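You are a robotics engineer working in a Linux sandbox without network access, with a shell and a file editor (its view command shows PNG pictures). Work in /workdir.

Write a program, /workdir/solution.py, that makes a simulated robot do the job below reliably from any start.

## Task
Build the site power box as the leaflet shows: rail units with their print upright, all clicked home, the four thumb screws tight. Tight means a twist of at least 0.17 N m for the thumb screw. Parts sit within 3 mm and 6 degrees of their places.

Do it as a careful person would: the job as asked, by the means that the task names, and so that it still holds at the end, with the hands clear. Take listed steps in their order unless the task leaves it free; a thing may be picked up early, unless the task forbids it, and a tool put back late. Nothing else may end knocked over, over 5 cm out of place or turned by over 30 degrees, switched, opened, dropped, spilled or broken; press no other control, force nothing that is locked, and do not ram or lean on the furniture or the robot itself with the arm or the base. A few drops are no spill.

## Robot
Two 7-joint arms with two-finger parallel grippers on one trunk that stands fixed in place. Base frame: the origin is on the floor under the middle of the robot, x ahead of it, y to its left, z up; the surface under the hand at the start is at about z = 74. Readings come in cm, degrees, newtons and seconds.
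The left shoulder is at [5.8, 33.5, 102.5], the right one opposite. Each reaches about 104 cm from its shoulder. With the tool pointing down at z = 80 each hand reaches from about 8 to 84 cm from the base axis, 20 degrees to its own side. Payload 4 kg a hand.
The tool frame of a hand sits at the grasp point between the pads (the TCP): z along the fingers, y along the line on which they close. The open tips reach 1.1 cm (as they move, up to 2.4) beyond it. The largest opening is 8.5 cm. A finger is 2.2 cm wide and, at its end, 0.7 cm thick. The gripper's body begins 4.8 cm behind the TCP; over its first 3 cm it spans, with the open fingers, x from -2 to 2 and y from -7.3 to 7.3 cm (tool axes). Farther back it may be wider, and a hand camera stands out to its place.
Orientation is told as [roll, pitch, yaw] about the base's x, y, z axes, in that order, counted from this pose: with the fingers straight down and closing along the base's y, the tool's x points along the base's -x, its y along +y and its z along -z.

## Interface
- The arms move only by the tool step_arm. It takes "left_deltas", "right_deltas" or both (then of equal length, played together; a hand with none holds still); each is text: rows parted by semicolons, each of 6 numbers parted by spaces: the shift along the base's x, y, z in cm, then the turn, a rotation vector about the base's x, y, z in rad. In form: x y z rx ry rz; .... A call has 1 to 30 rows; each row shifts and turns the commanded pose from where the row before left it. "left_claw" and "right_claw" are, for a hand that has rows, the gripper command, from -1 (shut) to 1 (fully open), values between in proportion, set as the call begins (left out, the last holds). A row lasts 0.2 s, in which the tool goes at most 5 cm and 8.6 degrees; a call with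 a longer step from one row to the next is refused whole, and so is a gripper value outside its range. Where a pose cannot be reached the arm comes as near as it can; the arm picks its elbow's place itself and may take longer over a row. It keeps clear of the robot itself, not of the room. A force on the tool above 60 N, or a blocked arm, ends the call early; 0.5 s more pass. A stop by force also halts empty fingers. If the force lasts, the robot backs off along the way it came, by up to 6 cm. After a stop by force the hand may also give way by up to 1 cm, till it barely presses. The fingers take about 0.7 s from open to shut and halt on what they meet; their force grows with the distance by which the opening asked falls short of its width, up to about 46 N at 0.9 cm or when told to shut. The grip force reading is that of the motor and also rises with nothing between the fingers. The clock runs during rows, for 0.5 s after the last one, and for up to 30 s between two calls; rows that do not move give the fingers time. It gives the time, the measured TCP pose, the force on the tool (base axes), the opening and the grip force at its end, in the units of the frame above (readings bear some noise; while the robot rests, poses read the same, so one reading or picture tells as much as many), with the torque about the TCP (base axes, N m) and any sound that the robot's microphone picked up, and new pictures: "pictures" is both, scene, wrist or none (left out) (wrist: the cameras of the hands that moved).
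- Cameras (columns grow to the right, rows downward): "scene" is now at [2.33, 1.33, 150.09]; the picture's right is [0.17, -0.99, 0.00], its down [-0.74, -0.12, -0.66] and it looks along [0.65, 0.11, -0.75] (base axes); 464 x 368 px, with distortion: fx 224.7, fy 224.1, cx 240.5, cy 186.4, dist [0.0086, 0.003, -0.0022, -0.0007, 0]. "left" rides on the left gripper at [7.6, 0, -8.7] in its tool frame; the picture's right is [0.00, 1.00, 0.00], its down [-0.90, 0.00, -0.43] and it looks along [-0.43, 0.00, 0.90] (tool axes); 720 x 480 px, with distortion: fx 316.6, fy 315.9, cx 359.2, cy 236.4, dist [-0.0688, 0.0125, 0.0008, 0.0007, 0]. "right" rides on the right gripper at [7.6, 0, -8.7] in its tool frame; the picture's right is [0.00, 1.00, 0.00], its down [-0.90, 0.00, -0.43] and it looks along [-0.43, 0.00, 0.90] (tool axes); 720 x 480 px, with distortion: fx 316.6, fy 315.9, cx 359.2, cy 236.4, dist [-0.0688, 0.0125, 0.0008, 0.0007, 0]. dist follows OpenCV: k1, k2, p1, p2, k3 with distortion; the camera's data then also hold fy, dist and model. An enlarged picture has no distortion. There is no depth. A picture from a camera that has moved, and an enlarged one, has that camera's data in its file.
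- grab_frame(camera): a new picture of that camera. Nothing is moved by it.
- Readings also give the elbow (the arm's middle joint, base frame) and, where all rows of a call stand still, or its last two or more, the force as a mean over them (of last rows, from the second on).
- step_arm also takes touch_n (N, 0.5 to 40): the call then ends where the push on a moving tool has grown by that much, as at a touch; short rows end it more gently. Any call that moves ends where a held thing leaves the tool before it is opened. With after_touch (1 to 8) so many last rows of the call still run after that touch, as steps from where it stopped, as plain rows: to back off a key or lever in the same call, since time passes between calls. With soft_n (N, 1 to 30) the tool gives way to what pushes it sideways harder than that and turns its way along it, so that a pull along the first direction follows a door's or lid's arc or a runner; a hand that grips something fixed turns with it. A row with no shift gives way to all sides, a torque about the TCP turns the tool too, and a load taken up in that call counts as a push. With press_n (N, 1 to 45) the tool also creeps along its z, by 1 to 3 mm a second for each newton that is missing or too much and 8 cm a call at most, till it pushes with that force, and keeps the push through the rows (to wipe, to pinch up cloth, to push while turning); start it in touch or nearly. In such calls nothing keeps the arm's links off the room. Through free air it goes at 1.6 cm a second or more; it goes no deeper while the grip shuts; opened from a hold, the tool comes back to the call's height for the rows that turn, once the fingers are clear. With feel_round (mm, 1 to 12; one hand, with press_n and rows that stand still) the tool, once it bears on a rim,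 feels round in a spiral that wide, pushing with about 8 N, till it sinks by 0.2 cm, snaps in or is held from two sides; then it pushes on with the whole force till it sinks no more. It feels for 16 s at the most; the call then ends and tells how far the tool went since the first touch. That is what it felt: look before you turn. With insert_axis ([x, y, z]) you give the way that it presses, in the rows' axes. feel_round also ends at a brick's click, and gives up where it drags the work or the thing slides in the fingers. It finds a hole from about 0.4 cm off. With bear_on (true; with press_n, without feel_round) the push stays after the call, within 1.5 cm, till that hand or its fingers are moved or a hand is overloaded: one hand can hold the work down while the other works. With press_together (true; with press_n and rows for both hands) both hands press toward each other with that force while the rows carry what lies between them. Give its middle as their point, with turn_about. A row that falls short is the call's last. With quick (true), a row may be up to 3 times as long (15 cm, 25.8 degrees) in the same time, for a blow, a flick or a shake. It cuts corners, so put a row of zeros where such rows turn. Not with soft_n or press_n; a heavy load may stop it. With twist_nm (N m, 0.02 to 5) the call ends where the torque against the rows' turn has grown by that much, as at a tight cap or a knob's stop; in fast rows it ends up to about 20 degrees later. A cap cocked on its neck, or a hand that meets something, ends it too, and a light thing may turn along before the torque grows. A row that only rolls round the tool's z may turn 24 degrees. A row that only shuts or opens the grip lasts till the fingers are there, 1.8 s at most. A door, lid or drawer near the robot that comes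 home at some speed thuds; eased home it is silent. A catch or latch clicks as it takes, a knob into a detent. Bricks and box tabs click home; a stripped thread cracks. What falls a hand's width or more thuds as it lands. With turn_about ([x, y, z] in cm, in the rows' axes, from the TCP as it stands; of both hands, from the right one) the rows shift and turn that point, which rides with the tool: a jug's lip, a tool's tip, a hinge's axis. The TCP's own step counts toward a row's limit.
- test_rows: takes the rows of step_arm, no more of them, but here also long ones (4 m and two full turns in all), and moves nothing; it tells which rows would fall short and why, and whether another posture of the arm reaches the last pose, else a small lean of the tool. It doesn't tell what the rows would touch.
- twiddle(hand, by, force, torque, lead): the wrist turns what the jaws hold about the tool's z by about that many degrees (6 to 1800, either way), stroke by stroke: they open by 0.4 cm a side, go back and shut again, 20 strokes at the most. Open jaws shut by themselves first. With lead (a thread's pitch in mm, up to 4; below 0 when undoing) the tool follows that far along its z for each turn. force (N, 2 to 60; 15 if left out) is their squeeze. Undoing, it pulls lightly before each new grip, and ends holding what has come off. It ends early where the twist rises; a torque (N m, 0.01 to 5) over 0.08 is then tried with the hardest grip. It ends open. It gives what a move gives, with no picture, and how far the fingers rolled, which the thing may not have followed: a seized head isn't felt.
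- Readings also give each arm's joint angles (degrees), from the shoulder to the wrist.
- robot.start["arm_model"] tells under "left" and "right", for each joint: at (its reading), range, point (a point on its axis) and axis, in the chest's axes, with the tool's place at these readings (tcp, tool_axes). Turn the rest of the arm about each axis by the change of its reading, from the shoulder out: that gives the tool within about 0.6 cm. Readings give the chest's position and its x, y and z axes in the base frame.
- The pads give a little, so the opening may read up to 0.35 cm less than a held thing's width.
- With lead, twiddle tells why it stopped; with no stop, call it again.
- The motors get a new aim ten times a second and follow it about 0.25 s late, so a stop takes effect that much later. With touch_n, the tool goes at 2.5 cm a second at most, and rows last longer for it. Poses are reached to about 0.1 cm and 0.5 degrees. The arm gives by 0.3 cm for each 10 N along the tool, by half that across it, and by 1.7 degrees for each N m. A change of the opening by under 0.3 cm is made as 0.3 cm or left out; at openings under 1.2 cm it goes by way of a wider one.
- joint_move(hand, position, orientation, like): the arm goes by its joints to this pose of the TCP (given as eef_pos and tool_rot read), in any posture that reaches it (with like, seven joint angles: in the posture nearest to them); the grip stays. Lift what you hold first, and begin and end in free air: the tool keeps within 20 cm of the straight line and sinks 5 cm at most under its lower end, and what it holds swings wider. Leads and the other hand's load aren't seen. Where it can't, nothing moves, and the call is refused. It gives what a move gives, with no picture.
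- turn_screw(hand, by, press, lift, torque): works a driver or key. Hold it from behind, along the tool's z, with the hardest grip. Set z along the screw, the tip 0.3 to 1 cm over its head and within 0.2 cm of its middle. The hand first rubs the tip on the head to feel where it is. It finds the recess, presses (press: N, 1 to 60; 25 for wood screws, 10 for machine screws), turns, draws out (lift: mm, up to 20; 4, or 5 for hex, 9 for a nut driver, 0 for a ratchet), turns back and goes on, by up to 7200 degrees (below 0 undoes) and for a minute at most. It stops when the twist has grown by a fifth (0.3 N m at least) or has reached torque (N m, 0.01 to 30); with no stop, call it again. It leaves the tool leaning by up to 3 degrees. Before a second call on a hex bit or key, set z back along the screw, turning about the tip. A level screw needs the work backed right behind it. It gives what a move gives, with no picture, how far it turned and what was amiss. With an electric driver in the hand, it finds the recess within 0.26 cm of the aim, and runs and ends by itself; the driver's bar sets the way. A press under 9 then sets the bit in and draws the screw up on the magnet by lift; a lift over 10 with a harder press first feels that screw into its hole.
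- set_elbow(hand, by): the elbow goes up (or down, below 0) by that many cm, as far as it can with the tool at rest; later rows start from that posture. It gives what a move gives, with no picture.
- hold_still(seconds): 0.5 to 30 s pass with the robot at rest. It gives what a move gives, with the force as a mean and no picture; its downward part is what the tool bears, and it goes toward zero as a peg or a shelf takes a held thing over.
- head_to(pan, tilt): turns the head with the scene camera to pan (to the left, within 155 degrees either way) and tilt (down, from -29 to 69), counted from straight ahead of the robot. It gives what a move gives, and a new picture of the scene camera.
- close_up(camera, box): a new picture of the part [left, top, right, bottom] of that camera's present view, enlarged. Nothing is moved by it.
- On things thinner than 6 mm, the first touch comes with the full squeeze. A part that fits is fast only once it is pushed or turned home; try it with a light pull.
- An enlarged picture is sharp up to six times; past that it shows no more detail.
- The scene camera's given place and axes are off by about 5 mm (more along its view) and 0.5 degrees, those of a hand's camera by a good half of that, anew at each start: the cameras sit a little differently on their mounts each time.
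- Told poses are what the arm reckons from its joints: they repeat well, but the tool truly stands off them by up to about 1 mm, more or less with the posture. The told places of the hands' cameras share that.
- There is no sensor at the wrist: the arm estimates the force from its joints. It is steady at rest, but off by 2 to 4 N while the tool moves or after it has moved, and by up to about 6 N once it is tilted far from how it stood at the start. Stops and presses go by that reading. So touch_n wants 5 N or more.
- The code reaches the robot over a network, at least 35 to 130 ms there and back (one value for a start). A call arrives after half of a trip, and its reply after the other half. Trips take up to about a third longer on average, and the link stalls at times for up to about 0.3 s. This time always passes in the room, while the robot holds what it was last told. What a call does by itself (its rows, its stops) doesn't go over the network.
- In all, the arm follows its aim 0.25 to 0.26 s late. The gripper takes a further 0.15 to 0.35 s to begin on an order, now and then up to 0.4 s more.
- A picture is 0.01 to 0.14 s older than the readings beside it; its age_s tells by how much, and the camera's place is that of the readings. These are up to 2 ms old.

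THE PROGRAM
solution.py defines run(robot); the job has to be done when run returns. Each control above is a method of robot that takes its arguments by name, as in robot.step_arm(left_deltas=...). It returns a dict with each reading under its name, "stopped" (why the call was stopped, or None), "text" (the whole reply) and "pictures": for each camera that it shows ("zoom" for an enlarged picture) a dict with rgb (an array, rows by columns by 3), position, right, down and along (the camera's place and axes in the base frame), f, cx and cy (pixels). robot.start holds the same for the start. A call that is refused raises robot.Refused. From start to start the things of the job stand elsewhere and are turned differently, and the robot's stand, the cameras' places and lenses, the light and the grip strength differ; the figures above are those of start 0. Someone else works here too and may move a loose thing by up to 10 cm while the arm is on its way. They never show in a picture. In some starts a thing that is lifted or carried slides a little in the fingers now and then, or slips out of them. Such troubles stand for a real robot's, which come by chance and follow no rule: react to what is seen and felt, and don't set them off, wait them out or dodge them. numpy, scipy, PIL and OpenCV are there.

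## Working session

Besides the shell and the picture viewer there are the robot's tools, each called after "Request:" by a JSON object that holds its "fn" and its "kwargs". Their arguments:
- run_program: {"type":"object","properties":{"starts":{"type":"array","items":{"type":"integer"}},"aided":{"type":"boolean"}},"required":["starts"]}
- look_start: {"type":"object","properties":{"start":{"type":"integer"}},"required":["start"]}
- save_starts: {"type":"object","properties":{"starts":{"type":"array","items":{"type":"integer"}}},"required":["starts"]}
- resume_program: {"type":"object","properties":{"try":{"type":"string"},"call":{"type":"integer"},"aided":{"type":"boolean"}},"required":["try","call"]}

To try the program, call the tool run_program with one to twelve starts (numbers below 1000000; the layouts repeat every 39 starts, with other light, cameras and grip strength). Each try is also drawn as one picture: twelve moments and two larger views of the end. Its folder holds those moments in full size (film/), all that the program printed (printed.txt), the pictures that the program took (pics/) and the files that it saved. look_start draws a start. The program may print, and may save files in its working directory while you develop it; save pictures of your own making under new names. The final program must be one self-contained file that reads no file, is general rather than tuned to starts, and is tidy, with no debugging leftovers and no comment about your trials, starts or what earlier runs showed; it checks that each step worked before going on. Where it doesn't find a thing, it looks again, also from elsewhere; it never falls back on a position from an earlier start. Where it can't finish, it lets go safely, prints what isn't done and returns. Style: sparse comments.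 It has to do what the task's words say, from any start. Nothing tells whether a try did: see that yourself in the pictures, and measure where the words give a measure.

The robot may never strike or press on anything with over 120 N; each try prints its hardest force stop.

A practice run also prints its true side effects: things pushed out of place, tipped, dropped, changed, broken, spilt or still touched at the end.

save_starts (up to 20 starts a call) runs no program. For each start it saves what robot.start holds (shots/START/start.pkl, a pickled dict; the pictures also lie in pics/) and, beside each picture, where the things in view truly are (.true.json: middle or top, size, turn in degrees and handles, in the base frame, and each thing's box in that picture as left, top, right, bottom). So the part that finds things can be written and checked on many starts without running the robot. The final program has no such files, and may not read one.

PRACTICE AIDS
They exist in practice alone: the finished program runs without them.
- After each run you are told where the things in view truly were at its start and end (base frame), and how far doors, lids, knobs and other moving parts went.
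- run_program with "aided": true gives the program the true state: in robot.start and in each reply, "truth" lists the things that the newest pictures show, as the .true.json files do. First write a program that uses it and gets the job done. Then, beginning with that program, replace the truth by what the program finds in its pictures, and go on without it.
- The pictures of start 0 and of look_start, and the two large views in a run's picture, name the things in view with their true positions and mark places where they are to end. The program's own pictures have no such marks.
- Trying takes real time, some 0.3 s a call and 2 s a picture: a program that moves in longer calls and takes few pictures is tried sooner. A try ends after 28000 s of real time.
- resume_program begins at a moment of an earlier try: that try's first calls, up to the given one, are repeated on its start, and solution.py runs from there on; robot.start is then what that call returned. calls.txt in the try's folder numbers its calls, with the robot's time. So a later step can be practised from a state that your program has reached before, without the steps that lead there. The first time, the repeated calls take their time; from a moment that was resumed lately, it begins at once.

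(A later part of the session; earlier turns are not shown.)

```bash
cd /workdir; cat src/20_sight.py src/30_scene.py
```

```text
# ---------------------------------------------------------------- seeing

def camera_pose(shot):
    u, _, v = np.linalg.svd(np.c_[shot["right"], shot["down"], shot["along"]])
    return pose(shot["position"], u @ v)


class Camera:
    """What has been learned about a hand's camera: its error on the mount and its colour balance."""

    def __init__(self):
        self.correction, self.gain = np.eye(4), np.ones(3, np.float32)

    def balance(self, pictures):
        pixels = np.vstack([p.rgb[::4, ::4].reshape(-1, 3) for p in pictures]) + 1.0
        hue = np.log(pixels[:, 1:] / pixels[:, :1])
        chosen = (hue[:, 0] > 0.12) & (hue[:, 0] < 0.7) & (np.abs(hue[:, 0] - hue[:, 1] - 0.08) < 0.25) & (pixels[:, 1] > 60)
        for _ in range(3):
            chosen = (np.linalg.norm(hue - np.median(hue[chosen], 0), axis=1) < 0.12) & (pixels[:, 1] > 60)
        self.gain = (TABLE_TINT / np.median(pixels[chosen], 0)).astype(np.float32)


class Picture:
    def __init__(self, shot, camera, tool, gap):
        self.rgb, self.camera, self.told = np.asarray(shot["rgb"]), camera, camera_pose(shot)
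        self.focal, self.middle = shot["f"], np.array([shot["cx"], shot["cy"]])
        self.size = np.array(self.rgb.shape[1::-1])
        self.fingers = (finger_shape(round(gap, 1)), tool)

    @cached_property
    def colours(self):
        return opponent(np.where(self.rgb.min(-1, keepdims=True) > 245, 255, self.rgb * self.camera.gain).astype(np.float32))

    @property
    def pose(self):
        return self.told @ self.camera.correction

    @property
    def eye(self):
        return self.pose[:3, 3]

    def project(self, points):
        local = (points - self.eye) @ self.pose[:3, :3]
        return local[..., :2] / np.maximum(local[..., 2:], 1.0) * self.focal + self.middle

    def shows(self, points, margin=6):
        pixels = self.project(points)
        return np.all((pixels > margin) & (pixels < self.size - margin), -1) & ((points - self.eye) @ self.pose[:3, 2] > 4)

    def rays(self, pixels):
        return np.c_[(pixels - self.middle) / self.focal, np.ones(len(pixels))] @ self.pose[:3, :3].T

    def on_level(self, pixels, z):
        rays = self.rays(pixels)
        return self.eye + rays * ((z - self.eye[2]) / np.minimum(rays[:, 2:], -0.05))

    def sample(self, pixels):
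        pixels = np.float32(pixels)
        return cv2.remap(self.colours, pixels[..., 0], pixels[..., 1], cv2.INTER_LINEAR, borderMode=cv2.BORDER_REPLICATE)

    def paint(self, image, shape, at, scale, offset=0.0, values=None):
        """Draws a shape into a scaled image, low solids first."""
        solids = [apply(at, points) for points in shape.solids]
        for k in np.argsort([points[:, 2].max() for points in solids]):
            corners = cv2.convexHull(np.int32((((self.project(solids[k]) + 0.5) * scale - 0.5) - offset) * 8))
            cv2.fillConvexPoly(image, corners, int(shape.material[k] + 1 if values is None else values[k]), shift=3)


class Edges:
    """Points on the edges of a thing as a picture should show them, each with the nearby edges that it does show."""

    def __init__(self, thing, others, picture, reach):
        self.picture, eye, own = picture, picture.eye, thing.parts
        spacing = max(4 * np.linalg.norm(thing.centre - eye) / picture.focal, thing.kind.shape.radius / 45)
        found = [(at, *shape.outline(apply(inv(at), eye), spacing)) for shape, at in own]
        points = np.vstack([apply(at, p) for at, p, _ in found])
        along = np.vstack([d @ at[:3, :3].T for at, _, d in found])
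        shown = picture.shows(points)
        points, along = points[shown], along[shown]
        across = unit(np.cross(along, points - eye))
        far = np.linalg.norm(points - eye, axis=1)
        aside = across * (1.5 * far / picture.focal)[:, None]
        sides = cast(own + others + [picture.fingers], eye, np.vstack([points - aside, points + aside]))
        depth, material, normal, owner = [v.reshape(2, len(points), *v.shape[1:]) for v in sides]
        mine = (owner >= 0) & (owner < len(own))
        crease = mine.all(0) & (material[0] == material[1])
        keep = (mine.any(0) & (depth.max(0) > 1 - 0.15 / far) & (mine | (depth > 1 - 0.15 / far)).all(0)
                & np.where(crease, np.sum(normal[0] * normal[1], 1) < 0.6, material[0] != material[1]))
        keep &= ~(crease & (material[0] == MATERIALS.index("black")))
        self.points, self.crease, self.count = points[keep], crease[keep], int(keep.sum())
        self.pixel = np.median(far) / picture.focal if self.count else 1.0
        if self.count:
            self.match(along[keep], across[keep], material[:, keep], normal[:, keep, 2] > 0.75, mine[:, keep], reach)

    def match(self, along, across, material, lit, mine, reach):
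        picture, pixels = self.picture, self.picture.project(self.points)
        tangent = unit(picture.project(self.points + 0.01 * along) - pixels)
        normal = tangent[:, ::-1] * (1, -1)
        normal *= np.sign(np.sum(normal * (picture.project(self.points + 0.01 * across) - pixels), 1))[:, None]
        self.slope = np.stack([np.sum((picture.project(self.points + 0.001 * e) - pixels) * normal, 1) for e in np.eye(3)], 1) * 1000
        half = int(np.clip(reach / self.pixel, 3, 70)) + 5
        steps = np.arange(-half, half + 1)
        line = pixels[:, None] + steps[:, None] * normal[:, None]
        profile = np.mean([picture.sample(line + k * tangent[:, None]) for k in (-2.4, -1.2, 0, 1.2, 2.4)], 0)
        rise = np.linalg.norm(gaussian_filter1d(profile, 1.1, axis=1, order=1) * (1, 0.55, 1.3), axis=-1)
        suits = [likeness(gaussian_filter1d(profile, 0.8, axis=1), m[:, None], up[:, None]) for m, up in zip(material, lit)]
        sides = []
        for k, shift in ((0, 1), (1, -1)):
            expected, opposite = [np.maximum(np.roll(suits[j], 2 * shift, 1), np.roll(suits[j], 4 * shift, 1)) for j in (k, 1 - k)]
            sides.append(np.where(mine[k][:, None], 0.1 + 0.9 * expected, np.maximum(expected, 0.6 - 0.5 * opposite)))
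        weight = np.sqrt(sides[0] * sides[1]) ** 1.5 * np.clip((rise - 0.7) / (rise + 2), 0, 1)
        weight[(rise <= np.roll(rise, 1, 1)) | (rise < np.roll(rise, -1, 1)) | (np.abs(steps) > half - 4)] = 0
        best = np.argsort(-weight, axis=1)[:, :5]
        before, peak, after = [np.take_along_axis(np.roll(rise, k, 1), best, 1) for k in (1, 0, -1)]
        self.offsets = steps[best] + np.clip(0.5 * (before - after) / np.minimum(before - 2 * peak + after, -1e-6), -0.5, 0.5)
        self.weights = np.take_along_axis(weight, best, 1) * np.where(self.crease, 0.3, 1)[:, None]

    def jacobian(self, frame):
        return np.c_[self.slope @ frame[:3, :3], np.cross(self.points - frame[:3, 3], self.slope) @ frame[:3, :3]]

    def pull(self, shift, blur):
        """For each point: where the picture wants it, and how firmly."""
        blur = max(blur / self.pixel, 0.7)
        shares = self.weights * np.exp(-((self.offsets - shift[:, None]) / blur) ** 2 / 2)
        total = shares.sum(1)
        firmness = total / (total + 0.15) / blur ** 2 / max(2.0, self.count / 60)
        return np.sum(shares * self.offsets, 1) / (total + 1e-9), firmness

    def support(self, slack=0.06):
        """The share of the outline that the picture bears out, and the number of points tried."""
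        if not self.count or self.crease.all():
            return 0.0, 0
        near = self.weights * np.exp(-(self.offsets / max(slack / self.pixel, 1.3)) ** 2 / 2)
        return float(np.mean(np.minimum(near.max(1)[~self.crease] / 0.3, 1))), int(np.sum(~self.crease))


ON_TABLE = np.r_[2, 2, 0.004, np.radians([0.03, 0.03, 15])]
NUDGED = ON_TABLE * (0.25, 0.25, 1, 1, 1, 0.4)
IN_HAND = np.r_[0.3, 0.06, 0.3, np.radians([0.7, 5, 0.7])]
ROUGH, FINE = (0.6, 0.3, 0.14, 0.06, 0.03), (0.25, 0.1, 0.04, 0.02)


def fit(thing, pictures, others, spread=ON_TABLE, frame=None, blurs=ROUGH):
    """Moves a thing to where the pictures show its edges, as far as the spread about the frame allows."""
    start, state = thing.pose, np.zeros(6)
    frame = pose(thing.centre) if frame is None else frame
    for blur in blurs:
        views = [e for e in (Edges(thing, others, p, 2.5 * blur) for p in pictures) if e.count]
        jacobians, step = [e.jacobian(frame @ pose(state[:3])) for e in views], np.zeros(6)
        for sharpening in (1, 1, 0.8, 0.8, 0.6, 0.6):
            stiffness, force = np.diag(spread ** -2.0), -state / spread ** 2
            for e, j in zip(views, jacobians):
                wanted, firmness = e.pull(j @ step, blur * sharpening)
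                stiffness, force = stiffness + j.T @ (j * firmness[:, None]), force + j.T @ (firmness * wanted)
            step = np.linalg.solve(stiffness, force)
        state += step
        thing.pose = frame @ twist(state) @ inv(frame) @ start


def support(thing, pictures, others, slack=0.06):
    shares, counts = np.array([Edges(thing, others, p, 3 * slack).support(slack) for p in pictures]).T
    return shares @ counts / max(counts.sum(), 1), int(counts.sum())


def covering(thing, picture, count):
    """About count pixels over a thing's box in a picture, and the area that each stands for."""
    corners = picture.project(apply(thing.pose, thing.kind.shape.corners))
    low, high = corners.min(0), corners.max(0)
    step = np.sqrt(np.prod(high - low) / count)
    return grid(*[np.arange(a, b, step) for a, b in zip(low, high)]), (step * np.linalg.norm(thing.centre - picture.eye) / picture.focal) ** 2


def compare(thing, others, picture, pixels):
    """At each pixel: the material expected, how well the colour suits it, and whether the thing itself should show."""
    _, material, normal, owner = cast(thing.parts + others + [picture.fingers], picture.eye, picture.eye + 20 * picture.rays(pixels))
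    inside = np.all((pixels > 3) & (pixels < picture.size - 4), -1)
    suits = likeness(picture.sample(pixels[None])[0], material, normal[:, 2] > 0.75)
    return material, suits * inside, inside & (owner >= 0) & (owner < len(thing.parts))


def exposure(thing, picture, others):
    """The share of a thing that a picture should show."""
    if not picture.shows(apply(thing.pose, thing.kind.shape.corners), -100).any():
        return 0.0
    pixels, _ = covering(thing, picture, 300)
    whole = cast(thing.parts, picture.eye, picture.eye + 20 * picture.rays(pixels))[3] >= 0
    return compare(thing, others, picture, pixels)[2].sum() / max(whole.sum(), 1)


def judge(thing, pictures, others, slack=0.1):
    """How well outline and colours in the pictures bear out a thing's pose, from 0 to 1."""
    found = [compare(thing, others, p, covering(thing, p, 400)[0]) for p in pictures]
    suits = np.concatenate([np.minimum(suits[shown] / 0.4, 1) for _, suits, shown in found])
    return support(thing, pictures, others, slack)[0] * np.sqrt(suits.sum() / max(len(suits), 1))


def orient(thing, pictures, others):
    """Turns a thing to the one of its lookalike poses whose lever, dot or holes show; tells by how many cm2 it leads."""
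    twins = [Thing(thing.kind, thing.pose @ by) for by in thing.kind.alike]
    scores = np.zeros(len(twins))
    for picture in pictures:
        pixels, area = covering(thing, picture, 6000)
        materials, suits, _ = map(np.array, zip(*[compare(twin, others, picture, pixels) for twin in twins]))
        marks = np.isin(materials, thing.kind.marks).any(0) & (materials != materials[0]).any(0)
        scores += np.minimum(suits[:, marks] / 0.4, 1).sum(1) * area
    lead = scores.max() - np.sort(scores)[-2]
    if lead > 0.15:
        thing.pose = twins[scores.argmax()].pose
    return lead


def calibrate(pictures, things, others):
    """Finds the cameras' errors on their mounts from several views of things on the table."""
    cameras = list(dict.fromkeys(p.camera for p in pictures))
    mount_error, arm_error = np.r_[[0.35] * 3, [0.006] * 3], np.r_[[0.04] * 3, [0.0006] * 3]
    unknowns = cameras + pictures + things
    spread = np.concatenate([mount_error] * len(cameras) + [arm_error] * len(pictures) + [ON_TABLE] * len(things))
    starts = [c.correction for c in cameras] + [p.told for p in pictures] + [t.pose for t in things]
    frames, state = {t: pose(t.centre) for t in things}, np.zeros(len(spread))
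    for blur in (0.7, 0.45, 0.25, 0.12, 0.06, 0.03):
        views, step = [], np.zeros(len(spread))
        for picture, thing in itertools.product(pictures, things):
            if picture.shows(thing.centre, -100):
                e = Edges(thing, others + [part for t in things if t is not thing for part in t.parts], picture, 2.5 * blur)
                if e.count:
                    columns = np.concatenate([6 * unknowns.index(u) + np.arange(6) for u in (picture.camera, picture, thing)])
                    views.append((e, columns, np.c_[-np.tile(e.jacobian(picture.pose), 2), e.jacobian(frames[thing])]))
        for sharpening in (1, 1, 0.8, 0.6):
            stiffness, force = np.diag(spread ** -2.0), -state / spread ** 2
            for e, columns, j in views:
                wanted, firmness = e.pull(j @ step[columns], blur * sharpening)
                stiffness[np.ix_(columns, columns)] += j.T @ (j * firmness[:, None])
                force[columns] += j.T @ (firmness * wanted)
            step = np.linalg.solve(stiffness, force)
        state += step
        for unknown, start, six in zip(unknowns, starts, state.reshape(-1, 6)):
            if unknown in cameras:
                unknown.correction = start @ twist(six)
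            elif unknown in pictures:
                unknown.told = start @ twist(six)
            else:
                unknown.pose = unknown.kind.settled(frames[unknown] @ twist(six) @ inv(frames[unknown]) @ start)


class Search:
    """Matches a kind's outline and colours against the parts of a picture that nothing known explains."""

    def __init__(self, kind, picture, known, table):
        self.kind, self.picture, shape = kind, picture, kind.shape
        self.cell = max(0.16, shape.radius / 32)
        self.scale = min(1.0, (picture.eye[2] - TABLE_Z) / picture.focal / self.cell)
        colours = cv2.resize(picture.colours, None, fx=self.scale, fy=self.scale, interpolation=cv2.INTER_AREA)
        taken = np.zeros(colours.shape[:2], np.uint8)
        for other, at in known + [picture.fingers]:
            if picture.shows(apply(at, other.corners), -300).any():
                layer = np.zeros_like(taken)
                picture.paint(layer, other, at, self.scale)
                taken |= layer
        pixels = grid(np.arange(taken.shape[0]), np.arange(taken.shape[1]))[:, ::-1]
        self.places = picture.on_level((pixels + 0.5) / self.scale - 0.5, TABLE_Z + min(shape.centre[2], 2)).reshape(*taken.shape, 3)
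        self.free = free = (taken == 0) & np.all(np.abs(self.places[..., :2] - table) < TABLE_HALF + 3, -1)
        self.bare = bare = likeness(colours, 0, False)
        self.materials = list(dict.fromkeys([kind.colour, *shape.material[~shape.hollow]]))
        suits = [np.maximum(likeness(colours, m), 0.6 * likeness(colours, m, False)) for m in self.materials]
        suits = [s * s / (s + bare + 1e-6) for s in suits]
        self.gains = [np.float32((1.25 * s - 0.25 - 0.7 * bare * (1 - s)) * free) for s in suits]
        self.own = np.float32(suits[0] * free)

    def spots(self, count=4):
        """Likely middles, as (amount of the kind's colour, cell)."""
        size = max(self.kind.shape.radius * 0.35, 0.6) / self.cell
        amount = cv2.GaussianBlur(self.own, (0, 0), size, borderType=cv2.BORDER_CONSTANT)
        rows, columns = np.nonzero((amount >= cv2.dilate(amount, np.ones((int(size) * 2 + 1,) * 2))) & (amount > 0.04))
        return sorted(((amount[r, c], (r, c)) for r, c in zip(rows, columns)), reverse=True)[:count]

    def best(self, cell):
        """The best pose near a cell for each way of lying, as (score, pose)."""
        picture, shape, results = self.picture, self.kind.shape, []
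        room = int(shape.radius * 0.75 / self.cell) + 3
        ring = np.ones((2 * int(0.6 / self.cell + 1) + 1,) * 2, np.uint8)
        for rest in self.kind.rests[self.kind is SCREW:]:
            turns = spaced(-110, -70, 2) if self.kind is LEAFLET else spaced(0, 360, min(15, 50 / shape.radius + 1))[:-1]
            level = apply(rest, shape.centre)[2]
            middle = picture.on_level((np.array([cell[::-1]]) + 0.5) / self.scale - 0.5, level)[0]
            poses = pose(middle * (1, 1, 0), turn("z", turns)) @ rest
            pixels = (picture.project(apply(poses, shape.corners)).reshape(-1, 2) + 0.5) * self.scale - 0.5
            low = np.maximum(pixels.min(0), -200).astype(int) - len(ring)
            width, height = np.minimum(pixels.max(0), np.add(self.own.shape[::-1], 200)).astype(int) + len(ring) - low
            shift = np.float32([[1, 0, room - low[0]], [0, 1, room - low[1]]])
            windows = [cv2.warpAffine(g, shift, (width + 2 * room, height + 2 * room)) for g in self.gains + [self.own]]
            trials = []
            for at in poses:
                labels = np.zeros((height, width), np.uint8)
                picture.paint(labels, shape, at, self.scale, low)
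                body = np.uint8(labels > 0)
                masks = [labels == m + 1 for m in self.materials] + [-0.7 * (cv2.dilate(body, ring) - body)]
                scores = sum(cv2.matchTemplate(w, np.float32(m), cv2.TM_CCORR) for w, m in zip(windows, masks))
                _, score, _, place = cv2.minMaxLoc(scores)
                there = picture.on_level(picture.project(middle)[None] + np.subtract(place, room) / self.scale, level)[0]
                trials.append((score * self.cell ** 2, pose(there - middle) @ at))
            results.append(max(trials, key=lambda trial: trial[0]))
        return results




# ---------------------------------------------------------------- the table and what is on it

LARGE = [[CASE], [COVER], [LEAFLET], [STRIP]]
SMALL = [OUTLETS + RAIL_UNITS, [BUSBAR, GLAND], [WINDOW], [SCREW]]
CONVINCING = 0.55


def table_middle(shot):
    """Finds the teal table top in the head camera's picture."""
    xs, ys = np.arange(0, 141.0), np.arange(-110, 111.0)
    points = apply(inv(camera_pose(shot)), grid(xs, ys, [TABLE_Z]))
    lens = np.array([[shot["f"], 0, shot["cx"]], [0, shot["fy"], shot["cy"]], [0, 0, 1.0]])
    pixels = cv2.projectPoints(points, np.zeros(3), np.zeros(3), lens, np.array(shot["dist"], float))[0]
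    light = np.log(cv2.remap(np.asarray(shot["rgb"]), np.float32(pixels.reshape(len(xs), len(ys), 2)), None, cv2.INTER_LINEAR) + 5.0)
    hue = light[..., 1:] - light[..., :1]
    sample = hue[35:95, 60:170].reshape(-1, 2)
    sample = sample[(sample[:, 0] > 0.12) & (sample[:, 0] > sample[:, 1] - 0.15)]
    teal = np.exp(-(np.linalg.norm(hue - np.median(sample[sample[:, 1] > np.median(sample[:, 1])], 0), axis=-1) / 0.15) ** 4)
    cover = cv2.boxFilter(teal, -1, tuple(int(v) for v in 2 * TABLE_HALF[::-1]), borderType=cv2.BORDER_CONSTANT)
    i, j = np.unravel_index(cover.argmax(), cover.shape)
    return np.array([xs[i], ys[j]]) - 0.5


class Scene:
    """What is believed about the things on the table; a thing without a pose is lost."""

    def __init__(self, table):
        self.table, self.case = table, Thing(CASE)
        self.things = [self.case, Thing(LEAFLET), Thing(STRIP)] + [Thing(kind) for kind, _ in STEPS]

    @property
    def known(self):
        return [t for t in self.things if t.pose is not None]

    @property
    def lost(self):
        return [t for t in self.things if t.pose is None]

    def parts(self, *but):
        return [part for t in self.known if t not in but for part in t.parts]

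    def guesses(self, kind, count, pictures, single):
        """Fitted poses of a kind among what the pictures leave unexplained, as (merit, thing)."""
        known, chosen, results = self.parts(), [], []
        searches = [Search(kind, picture, known, self.table) for picture in pictures]
        spots = [(amount * (1 - 0.4 * np.abs(2 * np.divide(cell, s.own.shape) - 1).max() ** 4), k, cell)
                 for k, s in enumerate(searches) for amount, cell in s.spots(count + 3)]
        for _, k, cell in sorted(spots, reverse=True):
            place = searches[k].places[cell]
            if len(chosen) < 2 * count + 3 and sum(np.linalg.norm(place - other) < 0.7 * kind.shape.radius for other in chosen) < 2:
                chosen.append(place)
                for score, at in searches[k].best(cell):
                    guess = Thing(kind, at)
                    if score > 0 and np.all(np.abs(guess.centre[:2] - self.table) < TABLE_HALF + 2):
                        fit(guess, [pictures[k]], known)
                        shares = [exposure(guess, p, known) if p is pictures[k] or not single else 0 for p in pictures]
                        views = [p for p, share in zip(pictures, shares) if share > (0.05 if kind is LEAFLET else 0.3)]
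                        if views:
                            fit(guess, views, known, blurs=FINE)
                            whole = 1 if kind is LEAFLET else min(1, 0.4 + max(shares))
                            likely = 0.7 if guess.pose[2, 2] < -0.9 else 1
                            results.append((judge(guess, views, known) * whole * likely, guess))
        return results

    def search(self, pictures, groups=(*LARGE, *SMALL), single=False):
        """Looks for lost things, large ones first, and takes the most convincing guesses first."""
        for group in groups:
            for least in (0.72, CONVINCING, CONVINCING):
                wanted = [t.kind for t in self.lost if t.kind in group]
                guesses = [g for kind in dict.fromkeys(wanted) for g in self.guesses(kind, wanted.count(kind), pictures, single)]
                for merit, guess in sorted(guesses, key=lambda g: -g[0]):
                    thing = next((t for t in self.lost if t.kind is guess.kind), None)
                    if thing and merit > least * guess.kind.plainness and not any(guess.overlaps(t) for t in self.known):
                        thing.pose, thing.merit = guess.kind.settled(guess.pose), merit
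                        self.orient(thing, [p for p in pictures if p.shows(thing.centre)], self.parts(thing))

    def lose(self, thing):
        thing.last, thing.pose, thing.shunned = thing.centre, None, 0.0
        thing.oriented = len(thing.kind.alike) <= len(thing.kind.same)

    def confirm(self, picture, focus, carried=()):
        """Refits the things near a point that the picture shows; those that it belies are lost."""
        for thing in self.known:
            if thing.kind is LEAFLET or np.linalg.norm(thing.centre - focus) > 13 + thing.kind.shape.radius:
                continue
            others = self.parts(thing) + list(carried)
            share = exposure(thing, picture, others) * (2 if thing.kind.shape.radius > 10 else 1)
            if share > 0.35:
                trial = copy.copy(thing)
                fit(trial, [picture], others, NUDGED)
                thing.merit = judge(trial, [picture], others)
                if thing.merit < 0.45 * thing.kind.plainness * min(1, share + 0.2):
                    self.lose(thing)
                elif share > 0.5:
                    thing.pose = thing.kind.settled(trial.pose)
                    self.orient(thing, [picture], others)

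    def orient(self, thing, pictures, others):
        if len(thing.kind.alike) > len(thing.kind.same) and orient(thing, pictures, others) > 0.15:
            thing.pose, thing.oriented = thing.kind.settled(thing.pose), True

    def strangers(self, picture, carried=()):
        """Places on the table where the picture shows something unexplained."""
        search = Search(SCREW, picture, self.parts() + list(carried), self.table)
        inside = np.all(np.abs(search.places[..., :2] - self.table) < TABLE_HALF - 3, -1)
        odd = cv2.erode(np.uint8(search.free & inside & (search.bare < 0.02)), np.ones((6, 6)), borderValue=0)
        count, _, stats, middles = cv2.connectedComponentsWithStats(odd)
        return [search.places[int(row), int(column)] for (column, row), size in zip(middles[1:], stats[1:, 4]) if size > 25]
```

```bash
cd /workdir; cat src/35_room.py src/40_arm.py src/50_plan.py
```

```text
# ---------------------------------------------------------------- room to move, ways to hold

class Relief:
    """The height of the table and of all that stands on it, grown by several margins."""
    CELL = 0.125
    MARGINS = (0.125, 0.5, 1.25, 2.0)

    def __init__(self, table, parts):
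        self.origin = table - TABLE_HALF
        heights = np.full((2 * TABLE_HALF / self.CELL).astype(int), TABLE_Z, np.float32)
        for shape, at in parts:
            for index in np.flatnonzero(~shape.hollow):
                cells = (apply(at, shape.solids[index])[:, :2] - self.origin) / self.CELL
                low, high = np.clip([cells.min(0), cells.max(0) + 2], 0, heights.shape).astype(int)
                window = heights[low[0]:high[0], low[1]:high[1]]
                if window.size:
                    inside = cv2.fillConvexPoly(np.zeros(window.shape, np.uint8), cv2.convexHull(np.int32((cells - low)[:, ::-1] * 8)), 1, shift=3)
                    xs, ys = [self.origin[k] + self.CELL * np.arange(low[k], high[k]) for k in (0, 1)]
                    tops = [-(a * xs[:, None] + b * ys + d) / c for a, b, c, d in shape.planes[shape.owner == index] @ inv(at) if c > 0.3]
                    np.maximum(window, np.min(tops, 0) * inside, out=window)
        widths = [2 * round(margin / self.CELL) + 1 for margin in self.MARGINS]
        kernels = [cv2.getStructuringElement(cv2.MORPH_ELLIPSE if w < 30 else cv2.MORPH_RECT, (w, w)) for w in widths]
        self.levels = [cv2.dilate(heights, kernel) + margin for kernel, margin in zip(kernels, self.MARGINS)]

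    def under(self, points, level):
        cells = np.clip(((points[..., :2] - self.origin) / self.CELL + 0.5).astype(int), 0, np.subtract(self.levels[0].shape, 1))
        return self.levels[level][cells[..., 0], cells[..., 1]]

    def lacking(self, poses, points, level):
        """How much higher each pose has to be for its points to be clear."""
        points = apply(poses, points)
        return (self.under(points, level) - points[..., 2]).max(-1)


@lru_cache(64)
def hand_points(shut, opening):
    tips, links, body = hand_boxes(shut, opening)
    tips = box_points(tips, 0.4)
    return tips[(tips[:, 2] > fingertip(shut) - 0.7) | (np.abs(tips[:, 0]) > 0.74)], box_points(links, 1.1), box_points(body, 2.5)


@lru_cache(64)
def bulk_points(kind):
    corners = kind.shape.corners
    return box_points([np.transpose([corners.min(0), corners.max(0)])], 2.0)


class Grasps:
    """The ways to hold a kind: tool poses in its frame, with gaps and a cost for a poor hold."""

    def __init__(self, kind):
        found = []
        for width, half, (bottom, top), frame, (least, most), extra in kind.holds:
            face = grid(spaced(-half, half, 0.15), [0], spaced(bottom, top, 0.15))
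            tips, links, body = hand_boxes(width + 0.3, width + 0.3)
            edges = np.vstack([box_points(tips[:2], 0.55), box_points(links[:1] + links[2:], 1.0), box_points(body[1:3], 1.5)])
            reach = min(half + 0.8, 4)
            places = grid(spaced(-reach, reach, 0.15 if half < 3 else 0.8), [0], np.arange(top + 0.1, bottom - 1.2, -0.15))
            for lean, flip in itertools.product([a for a in range(-most, most + 1, 15) if abs(a) >= least], (0, 180)):
                tools = backed(pose(places, turn("y", lean) @ turn("z", flip) @ DOWN), fingertip(width))
                local = apply(inv(tools), face) - (0, 0, fingertip(width))
                touching = (np.abs(local[..., 0]) < 1.1) & (local[..., 2] < 0) & (local[..., 2] > -3.5)
                area = touching.mean(1) * 2 * half * (top - bottom)
                middle = touching @ face / np.maximum(touching.sum(1), 1)[:, None]
                off_centre = np.abs(np.sum(touching * local[..., 0], 1)) / np.maximum(touching.sum(1), 1)
                deep = np.sum(touching * -local[..., 2], 1) / np.maximum(touching.sum(1), 1)
                full = min(2 * half, 2.2) * min(top - bottom, 2.0)
                cost = (0.8 * np.maximum(full / (area + 1e-3), 1) + (middle[:, 0] / max(half / 3, 1)) ** 2 + 2 * off_centre ** 2
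                        + np.maximum(deep - 1.3, 0))
                tools, spots, cost = frame @ tools[cost < 5], places[cost < 5], cost[cost < 5] + extra
                points, family = apply(tools, edges), len(found)
                inside = np.all((points > kind.shape.corners.min(0) - 0.2) & (points < kind.shape.corners.max(0) + 0.2), -1)
                if inside.any():
                    inside[inside] = kind.shape.clearance(points[inside]) < 0.12
                free = np.flatnonzero(~inside.any(1))
                free = free[np.argsort(cost[free])]
                for k in free[np.union1d(*[np.unique(spots[free, axis], return_index=True)[1] for axis in (0, 2)])]:
                    found += [(tools[k], width, min(width + room, WIDEST), cost[k] + tight, family) for room, tight in ((1.1, 0), (0.55, 1.5))]
        self.tools, self.widths, self.openings, self.costs, self.families = map(np.array, zip(*found))

    def clear(self, chosen, tools, relief):
        result = np.zeros(len(chosen), bool)
        for gaps in set(zip(self.widths[chosen], self.openings[chosen])):
            rest = np.flatnonzero((self.widths[chosen] == gaps[0]) & (self.openings[chosen] == gaps[1]))
            for level, points in enumerate(hand_points(*gaps)):
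                rest = rest[relief.lacking(tools[rest], points, level) < 0]
            result[rest] = True
        return result


grasps_of = lru_cache(None)(Grasps)


def tilt(tools):
    return np.degrees(np.arccos(np.clip(-tools[..., 2, 2], -1, 1)))


# ---------------------------------------------------------------- arms

class Kinematics:
    UPPER, FORE = 42.08, 31.43
    SWIVELS = np.arange(-45.0, 61.0, 15.0)

    def __init__(self, start, hand):
        model = start["arm_model"][hand]
        points = np.array(model["point"]) + start["chest position"]
        self.side = 1 if hand == "left" else -1
        self.signs = np.array([-self.side, 1, self.side, 1, self.side, 1, self.side])
        self.shoulder = np.r_[points[0, :2], points[1, 2]]
        self.hand = np.linalg.norm(np.subtract(model["tcp"], model["point"][5]))
        self.limits = np.array(model["range"])
        self.flange = np.eye(3)
        self.flange = self.chain(model["at"])[0][:3, :3].T @ np.array(model["tool_axes"]).T

    def chain(self, joints):
        """Tool pose, and each joint's axis and place."""
        frame, place, axes, places = np.eye(3), self.shoulder, [], []
        for k, length in enumerate((0, 0, self.UPPER, 0, self.FORE, 0, self.hand)):
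            axes.append(self.signs[k] * frame[:, 1 if k % 2 else 2])
            places.append(place)
            frame = frame @ turn("y" if k % 2 else "z", self.signs[k] * joints[k])
            place = place + length * frame[:, 2]
        return pose(place, frame @ self.flange), np.array(axes), np.array(places)

    def margin(self, joints):
        return np.minimum(joints - self.limits[:, 0], self.limits[:, 1] - joints)

    def solve(self, tools):
        """The best elbow-up posture for each tool pose, and its strain (inf when out of reach)."""
        wrist = backed(tools, self.hand)[..., None, :3, 3]
        length = np.linalg.norm(wrist - self.shoulder, axis=-1, keepdims=True)
        out = (wrist - self.shoulder) / length
        along = (self.UPPER ** 2 - self.FORE ** 2 + length ** 2) / (2 * length)
        aside, swivel = unit(np.cross(Z, out)), np.radians(self.SWIVELS)[:, None]
        bend = np.cos(swivel) * np.cross(out, aside) + self.side * np.sin(swivel) * aside
        elbow = along * out + np.sqrt(np.maximum(self.UPPER ** 2 - along ** 2, 0)) * bend

        def polar(v):
            return np.degrees(np.arctan2(v[..., 1], v[..., 0])), np.degrees(np.arccos(np.clip(unit(v)[..., 2], -1, 1)))

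        j1, j2 = polar(elbow)
        behind = np.sum(elbow[..., :2] * out[..., :2], -1) < 0
        j1, j2 = np.where(behind, j1 - 180 * np.sign(j1), j1), np.where(behind, -j2, j2)
        frame = turn("z", j1) @ turn("y", j2)
        j3, j4 = polar(np.einsum("...ji,...j->...i", frame, length * out - elbow))
        rest = np.swapaxes(frame @ turn("z", j3) @ turn("y", j4), -1, -2) @ tools[..., None, :3, :3] @ self.flange.T
        j5, j6 = polar(rest[..., 2])
        j7 = np.degrees(np.arctan2(rest[..., 2, 1], -rest[..., 2, 0]))
        joints = np.stack([j1, j2, j3, j4, j5, j6, j7], -1) * self.signs
        margin = self.margin(joints)[..., [0, 1, 2, 4, 5, 6]].min(-1)
        slack = self.UPPER + self.FORE - length[..., 0]
        strain = (((self.SWIVELS - 7) / 35) ** 2 + (np.maximum(30 - margin, 0) / 12) ** 2 + (np.maximum(30 - j6, 0) / 12) ** 2
                  + (np.maximum(5 - slack, 0) / 2) ** 2 + (np.maximum(j4 - 115, 0) / 12) ** 2)
        at_trunk = (wrist[..., 0] < 24) & (wrist[..., 1] * self.side < 45) | (wrist[..., 0] < 12)
        strain[(margin < 6) | (slack < 0.8) | (j4 > 136) | (j6 < 10) | at_trunk] = np.inf
        best = strain.argmin(-1)[..., None]
        return np.take_along_axis(joints, best[..., None], -2)[..., 0, :], np.take_along_axis(strain, best, -1)[..., 0]

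    def strain(self, tools):
        return self.solve(tools)[1]

    def follow(self, joints, path):
        """The posture after following a path with the least joint motion, or None if a joint runs out."""
        joints = np.array(joints, float)
        for goal in path:
            for _ in range(3):
                tool, axes, places = self.chain(joints)
                jacobian = np.r_[np.cross(axes, tool[:3, 3] - places).T / 100, axes.T]
                error = np.r_[(goal[:3, 3] - tool[:3, 3]) / 100, rotvec(goal[:3, :3] @ tool[:3, :3].T)]
                joints += np.degrees(jacobian.T @ np.linalg.solve(jacobian @ jacobian.T + 1e-5 * np.eye(6), error))
            if self.margin(joints).min() < 2 or np.linalg.norm(error) > 0.005:
                return None
        return joints


def glide(a, b, step=4.8, extra_turns=0, pivot=0.0):
    """Poses from a to b. The point pivot cm behind the tool goes straight; the roll may go the long way round."""
    a, b = backed(a, pivot), backed(b, pivot)
    swing = rotvec(aligning(a[:3, 2], b[:3, 2]))
    roll = heading((spin(swing) @ a[:3, :3]).T @ b[:3, :3]) + 360 * extra_turns
    n = int(np.ceil(max(distance(a, b), np.hypot(np.degrees(np.linalg.norm(swing)), roll) * 4.8 / 8.3, 1e-3) / step))
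    t = np.arange(1, n + 1)[:, None] / n
    return list(backed(pose(a[:3, 3] + t * (b[:3, 3] - a[:3, 3]), spin(t * swing) @ a[:3, :3] @ turn("z", t[:, 0] * roll)), -pivot))


def arch(path, lacking):
    """The lowest arch over a path that gives each pose the height it lacks, in steps as long as a row allows."""
    path = np.array(path)
    heights = path[:, 2, 3] + np.maximum(lacking, 0)
    along = np.arange(len(path))
    points = np.r_[np.c_[along, heights], [[0, 0], [along[-1], 0]]]
    knots = np.sort([k for k in ConvexHull(points).vertices if k < len(path)])
    path[:, 2, 3] = np.interp(along, knots, heights[knots])
    dense = [path[0]] + [at for a, b in zip(path, path[1:]) for at in glide(a, b, 1.0)]
    kept = dense[:1]
    for at, following in zip(dense[1:], dense[2:]):
        if distance(kept[-1], following) > 4.9 or angle(kept[-1], following) > 8.4:
            kept.append(at)
    return kept + dense[-1:]


class Arm:
    def __init__(self, robot, name, readings):
        self.robot, self.name, self.readings = robot, name, readings
        self.kinematics, self.camera = Kinematics(robot.start, name), Camera()
        self.aim, self.opening = self.tool, WIDEST
        self.mount = inv(self.tool) @ camera_pose(robot.start["pictures"][name])
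        self.held = self.hold = None

    def reading(self, key):
        return np.array(self.readings[f"{self.name}_{key}"], float)

    @property
    def tool(self):
        return pose(self.reading("eef_pos"), Rotation.from_euler("xyz", self.reading("tool_rot"), degrees=True).as_matrix() @ DOWN)

    @property
    def gap(self):
        return float(self.reading("finger_gap"))

    @property
    def bulk(self):
        """Points all over the hand and what it holds."""
        points = box_points(sum(hand_boxes(min(self.gap, self.opening), max(self.gap, self.opening)), []), 2.5)
        return np.vstack([points, apply(self.hold, bulk_points(self.held.kind))]) if self.held else points

    def call(self, control, **arguments):
        reply = getattr(self.robot, control)(**arguments)
        self.readings.update(reply)
        return reply

    def run(self, path, opening=None, **options):
        """Plays tool poses as rows and returns the last reply."""
        if opening is not None:
            self.opening = opening
            options[f"{self.name}_claw"] = float(np.clip(2 * opening / WIDEST - 1, -1, 1))
        for first in range(0, len(path), 30):
            rows = []
            for goal in path[first:first + 30]:
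                row = np.r_[goal[:3, 3] - self.aim[:3, 3], rotvec(goal[:3, :3] @ self.aim[:3, :3].T)]
                rows.append(" ".join(f"{v:.5f}" for v in row))
                self.aim = goal
            reply = self.call("step_arm", **{f"{self.name}_deltas": ";".join(rows)}, **options)
            if reply["stopped"] or "press_n" in options or "soft_n" in options:
                self.aim = self.tool
            if reply["stopped"]:
                break
        return reply

    def line(self, goal, step=4.8, **options):
        return self.run(glide(self.aim, goal, step), **options)

    def grip(self, opening):
        return self.run([self.aim], opening=opening)

    def swing(self, goal):
        joints, strain = self.kinematics.solve(goal)
        like = {"like": joints.round(1).tolist()} if np.isfinite(strain) else {}
        euler = Rotation.from_matrix(goal[:3, :3] @ DOWN).as_euler("xyz", degrees=True)
        self.call("joint_move", hand=self.name, position=goal[:3, 3].tolist(), orientation=euler.tolist(), **like)
        self.aim = goal

    def picture(self, box):
        reply = self.call("close_up", camera=self.name, box=list(box))
        return Picture(reply["pictures"]["zoom"], self.camera, self.tool, self.gap)

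    def route(self, goal, relief, then=()):
        """The shortest path over the relief to a pose above goal from which the arm can go on, or None."""
        bulk, routes = self.bulk, []
        for extra_turns in (0, 1, -1):
            line = np.array([self.aim] + glide(self.aim, goal, 1.5, extra_turns, self.kinematics.hand))
            over = arch(line, relief.lacking(line, bulk, 3))
            path = (glide(self.aim, over[0], 3.0) + over[:1] if distance(self.aim, over[0]) > 0.1 else []) + over[1:]
            if not routes or len(path) < len(routes[0]):
                joints = self.kinematics.follow(self.reading("joint angles"), path + [goal, *then])
                if joints is not None and self.comfortable(joints):
                    routes = [path]
        return routes[0] if routes else None

    def comfortable(self, joints):
        places = self.kinematics.chain(joints)[2]
        return self.kinematics.margin(joints).min() > 4 and places[3, 2] > self.kinematics.shoulder[2] + 2 and abs(joints[2]) < 125

    def travel(self, goal, relief, then=(), opening=None):
        """Goes to goal, or as far above it as the relief asks."""
        self.opening = self.opening if opening is None else opening
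        path = self.route(goal, relief, then)
        if path is None:
            self.unwind(goal, relief)
            path = self.route(goal, relief, then)
        if path is None:
            raise Failed(f"the {self.name} arm finds no way")
        reply = self.run(path + path[-1:], opening=opening)
        if reply["stopped"] or distance(self.tool, path[-1]) > 1 or angle(self.tool, path[-1]) > 3:
            self.aim = self.tool
            raise Failed(f"the {self.name} arm did not arrive: {reply['stopped']}")

    def hub(self, like):
        """A high, near pose, turned much like the given one."""
        upright = pose((0, 0, 0), aligning(like[:3, 2], -Z) @ like[:3, :3])
        places = grid([42], self.kinematics.side * np.array([20, 35, 50]), [101])
        hubs = (pose(places)[:, None] @ yawed([0, -20, 20]) @ upright).reshape(-1, 4, 4)
        return hubs[np.argmin(np.minimum(self.kinematics.strain(hubs), 50) + distance(hubs, like) / 20 + angle(hubs, upright) / 20)]

    def unwind(self, goal, relief):
        """Takes a fresh posture high above the table."""
        above = raised(self.aim, max(0, relief.lacking(self.aim, self.bulk, 3)))
        hub = pose(self.hub(self.aim)[:3, 3], aligning(self.aim[:3, 2], -Z) @ self.aim[:3, :3])
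        line = np.array([above] + glide(above, hub, 1.5, 0, self.kinematics.hand))
        self.run(glide(self.aim, above, 3.0) + [at for a, b in itertools.pairwise([above] + arch(line, relief.lacking(line, self.bulk, 3)))
                                                for at in glide(a, b, 4.95)])
        self.swing(self.hub(goal))


# ---------------------------------------------------------------- planning

class Move(NamedTuple):
    """Take a thing with an arm and a grasp, and put it at a place: in an anchor's frame, or on the table."""
    cost: float
    thing: Thing
    arm: Arm
    grasp: int
    place: np.ndarray
    anchor: Thing = None

    @property
    def goal(self):
        return self.place if self.anchor is None else self.anchor.pose @ self.place

    @property
    def hold(self):
        return grasps_of(self.thing.kind).tools[self.grasp]


def upright(at):
    return at[2, 2] > 0.9


def standoff(tool):
    return raised(backed(tool, 3), 5)


class Planner:
    """Finds the next move that brings one thing nearer to its seat in the case."""

    def __init__(self, scene, arms, thing, seat, *ignored):
        self.scene, self.arms, self.thing, self.kind, self.seat = scene, arms, thing, thing.kind, seat
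        self.grasps, self.relief = grasps_of(thing.kind), Relief(scene.table, scene.parts(thing, *ignored))

    def costs(self, at, wanted=True, lift=6.0, ease=45, steepest=61):
        """What it costs each arm to hold the thing at a pose with each grasp."""
        tools = at @ self.grasps.tools
        chosen = np.flatnonzero(wanted & (tilt(tools) < steepest) & (np.abs(tools[:, 2, 1]) < 0.2))
        chosen = chosen[self.grasps.clear(chosen, tools[chosen], self.relief)]
        costs, tools = np.full((len(self.arms), len(tools)), np.inf), tools[chosen]
        for k, arm in enumerate(self.arms):
            costs[k, chosen] = arm.kinematics.strain(raised(tools[:, None], [0, lift])).mean(1) + (tilt(tools) / ease) ** 2
        return costs

    def leading(self, costs, count):
        """Marks the cheapest few grasps of each family."""
        costs, marked = costs.min(0), np.zeros(costs.shape[1], bool)
        for family in np.unique(self.grasps.families[np.isfinite(costs)]):
            members = np.flatnonzero((self.grasps.families == family) & np.isfinite(costs))
            marked[members[np.argsort(costs[members])[:count]]] = True
        return marked

    @cached_property
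    def taking(self):
        tools = standoff(self.thing.pose @ self.grasps.tools)
        way = [np.minimum(distance(arm.aim, tools) / 8, 1) + np.minimum(angle(arm.aim, tools) / 60, 1) for arm in self.arms]
        lift = self.relief.lacking(self.thing.pose, bulk_points(self.kind), 3) + 1
        return self.costs(self.thing.pose, lift=lift) + self.grasps.costs + np.array(way) + self.thing.shunned

    def seating(self, place, wanted=True, anchor=None):
        at = (anchor or self.scene.case).pose @ place
        lift = self.relief.lacking(at, bulk_points(self.kind), 2)
        return self.costs(at, wanted, lift, *((45, 61) if self.kind is SCREW else (18, 31)))

    def cheapest(self, costs, place, anchor=None):
        arm, grasp = np.unravel_index(costs.argmin(), costs.shape)
        return Move(costs[arm, grasp], self.thing, self.arms[arm], grasp, place, anchor)

    def direct(self):
        wanted = self.leading(self.taking, 4) if self.kind is SCREW else np.isfinite(self.taking).any(0)
        places = self.seat @ self.kind.same
        return min((self.cheapest(self.taking + self.seating(place, wanted), place, self.scene.case) for place in places), key=lambda m: m.cost)

    def onward(self, rest):
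        """For each arm and grasp: the cost of the move after the thing has been put down in a rest."""
        if upright(rest) or self.kind is SCREW:
            wanted = np.abs((rest @ self.grasps.tools)[:, 2, 1]) < 0.2
            return np.min([self.seating(place, wanted) for place in self.seat @ self.kind.same], 0) + self.grasps.costs
        tools = self.kind.rests[0] @ self.grasps.tools
        return np.tile(np.where(tilt(tools) < 61, (tilt(tools) / 45) ** 2 + self.grasps.costs, np.inf), (len(self.arms), 1))

    def via(self, rest, spots=None, away=None):
        """The best move to a free spot on the table from which the thing can go on."""
        onward = self.onward(rest)
        if spots is None:
            places = grid(*[middle + np.arange(7 - half, half - 7, 3.5) for middle, half in zip(self.scene.table, TABLE_HALF)], [0])
            spots = (pose(places)[:, None] @ yawed(heading(self.scene.case.pose) + np.arange(0, 360, 30)) @ rest).reshape(-1, 4, 4)
        points = apply(spots, bulk_points(self.kind))
        free, roomy = [self.relief.under(points, k).max(1) < TABLE_Z + Relief.MARGINS[k] + 0.05 for k in (2, 3)]
        extra = (distance(spots, self.thing.pose) + distance(spots, self.scene.case.pose)) / 30 + 1.5 * ~roomy
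        if away is not None:
            free &= distance(spots, away) > 16
        nearest = np.flatnonzero(free)[np.argsort(extra[free])]
        spots, extra = spots[nearest[:1500]], extra[nearest[:1500]]
        legs, hopes = [], extra
        for costs in (self.taking, onward):
            tools = rest @ self.grasps.tools
            sound = (tilt(tools) < 61) & (np.abs(tools[:, 2, 1]) < 0.2) & (apply(tools, grid([-1.1, 1.1], [0], [1.0]))[..., 2].min(1) > TABLE_Z)
            costs = np.where(sound, costs, np.inf)
            legs.append((costs, self.leading(costs, 8)))
            hope = np.full(len(spots), np.inf)
            for k, arm in enumerate(self.arms):
                best = np.flatnonzero(self.leading(costs[k:k + 1], 1))
                best = best[np.argsort(costs[k, best])[:8]]
                if len(best) and len(spots):
                    there = raised(spots[:, None] @ self.grasps.tools[best], 4)
                    hope = np.minimum(hope, (arm.kinematics.strain(there) + (tilt(there) / 45) ** 2 + costs[k, best]).min(1))
            hopes = hopes + hope
        best = Move(np.inf, self.thing, None, 0, None)
        for k in np.argsort(hopes)[:120]:
            if hopes[k] > best.cost - 0.3 or not np.isfinite(hopes[k]):
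                break
            first, second = [costs + self.costs(spots[k], wanted) for costs, wanted in legs]
            best = min(best, self.cheapest(first + second.min() + extra[k], spots[k]), key=lambda m: m.cost)
        return best

    def move(self, earlier=None):
        """Straight to the seat if that can be done well, else by way of the table."""
        standing = self.kind.rests[0]
        direct = self.direct() if upright(self.thing.pose) or self.kind is SCREW else Move(np.inf, self.thing, None, 0, None)
        if direct.cost < 12 + 4 * self.thing.handled:
            return direct
        if earlier is not None and earlier.anchor is None:
            again = self.via(self.kind.settled(earlier.place), earlier.place[None])
            if again.cost < earlier.cost + 2:
                return again
        moves = [direct] + ([] if self.kind is SCREW else [self.via(standing)])
        if not upright(self.thing.pose) and min(m.cost for m in moves) > 28:
            moves.append(self.via(self.lying()))
        return min(moves, key=lambda m: m.cost)

    def lying(self):
        at = self.kind.settled(self.thing.pose)
        return pose(-apply(at, self.kind.shape.centre) * (1, 1, 0)) @ at


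def next_move(scene, arms, things, seat, earlier=None):
    """The best next move for one of several like things; failing that, one that clears a neighbour away."""
    best = min((Planner(scene, arms, thing, seat).move(earlier) for thing in things), key=lambda m: m.cost)
    if np.isfinite(best.cost):
        return best
    for thing in things:
        loose = [t for t in scene.known if t is not thing and t.kind.holds and t.kind is not COVER]
        for neighbour in sorted(loose, key=lambda t: np.linalg.norm(t.centre - thing.centre))[:4]:
            if np.isfinite(Planner(scene, arms, thing, seat, neighbour).move().cost):
                planner = Planner(scene, arms, neighbour, pose(dict(STEPS)[neighbour.kind]))
                for rest in [neighbour.kind.rests[0]] * (neighbour.kind is not SCREW) + [planner.lying()]:
                    move = planner.via(rest, away=thing.pose)
                    if np.isfinite(move.cost):
                        return move
    raise Failed(f"no way to take the {things[0].kind.name}")
```

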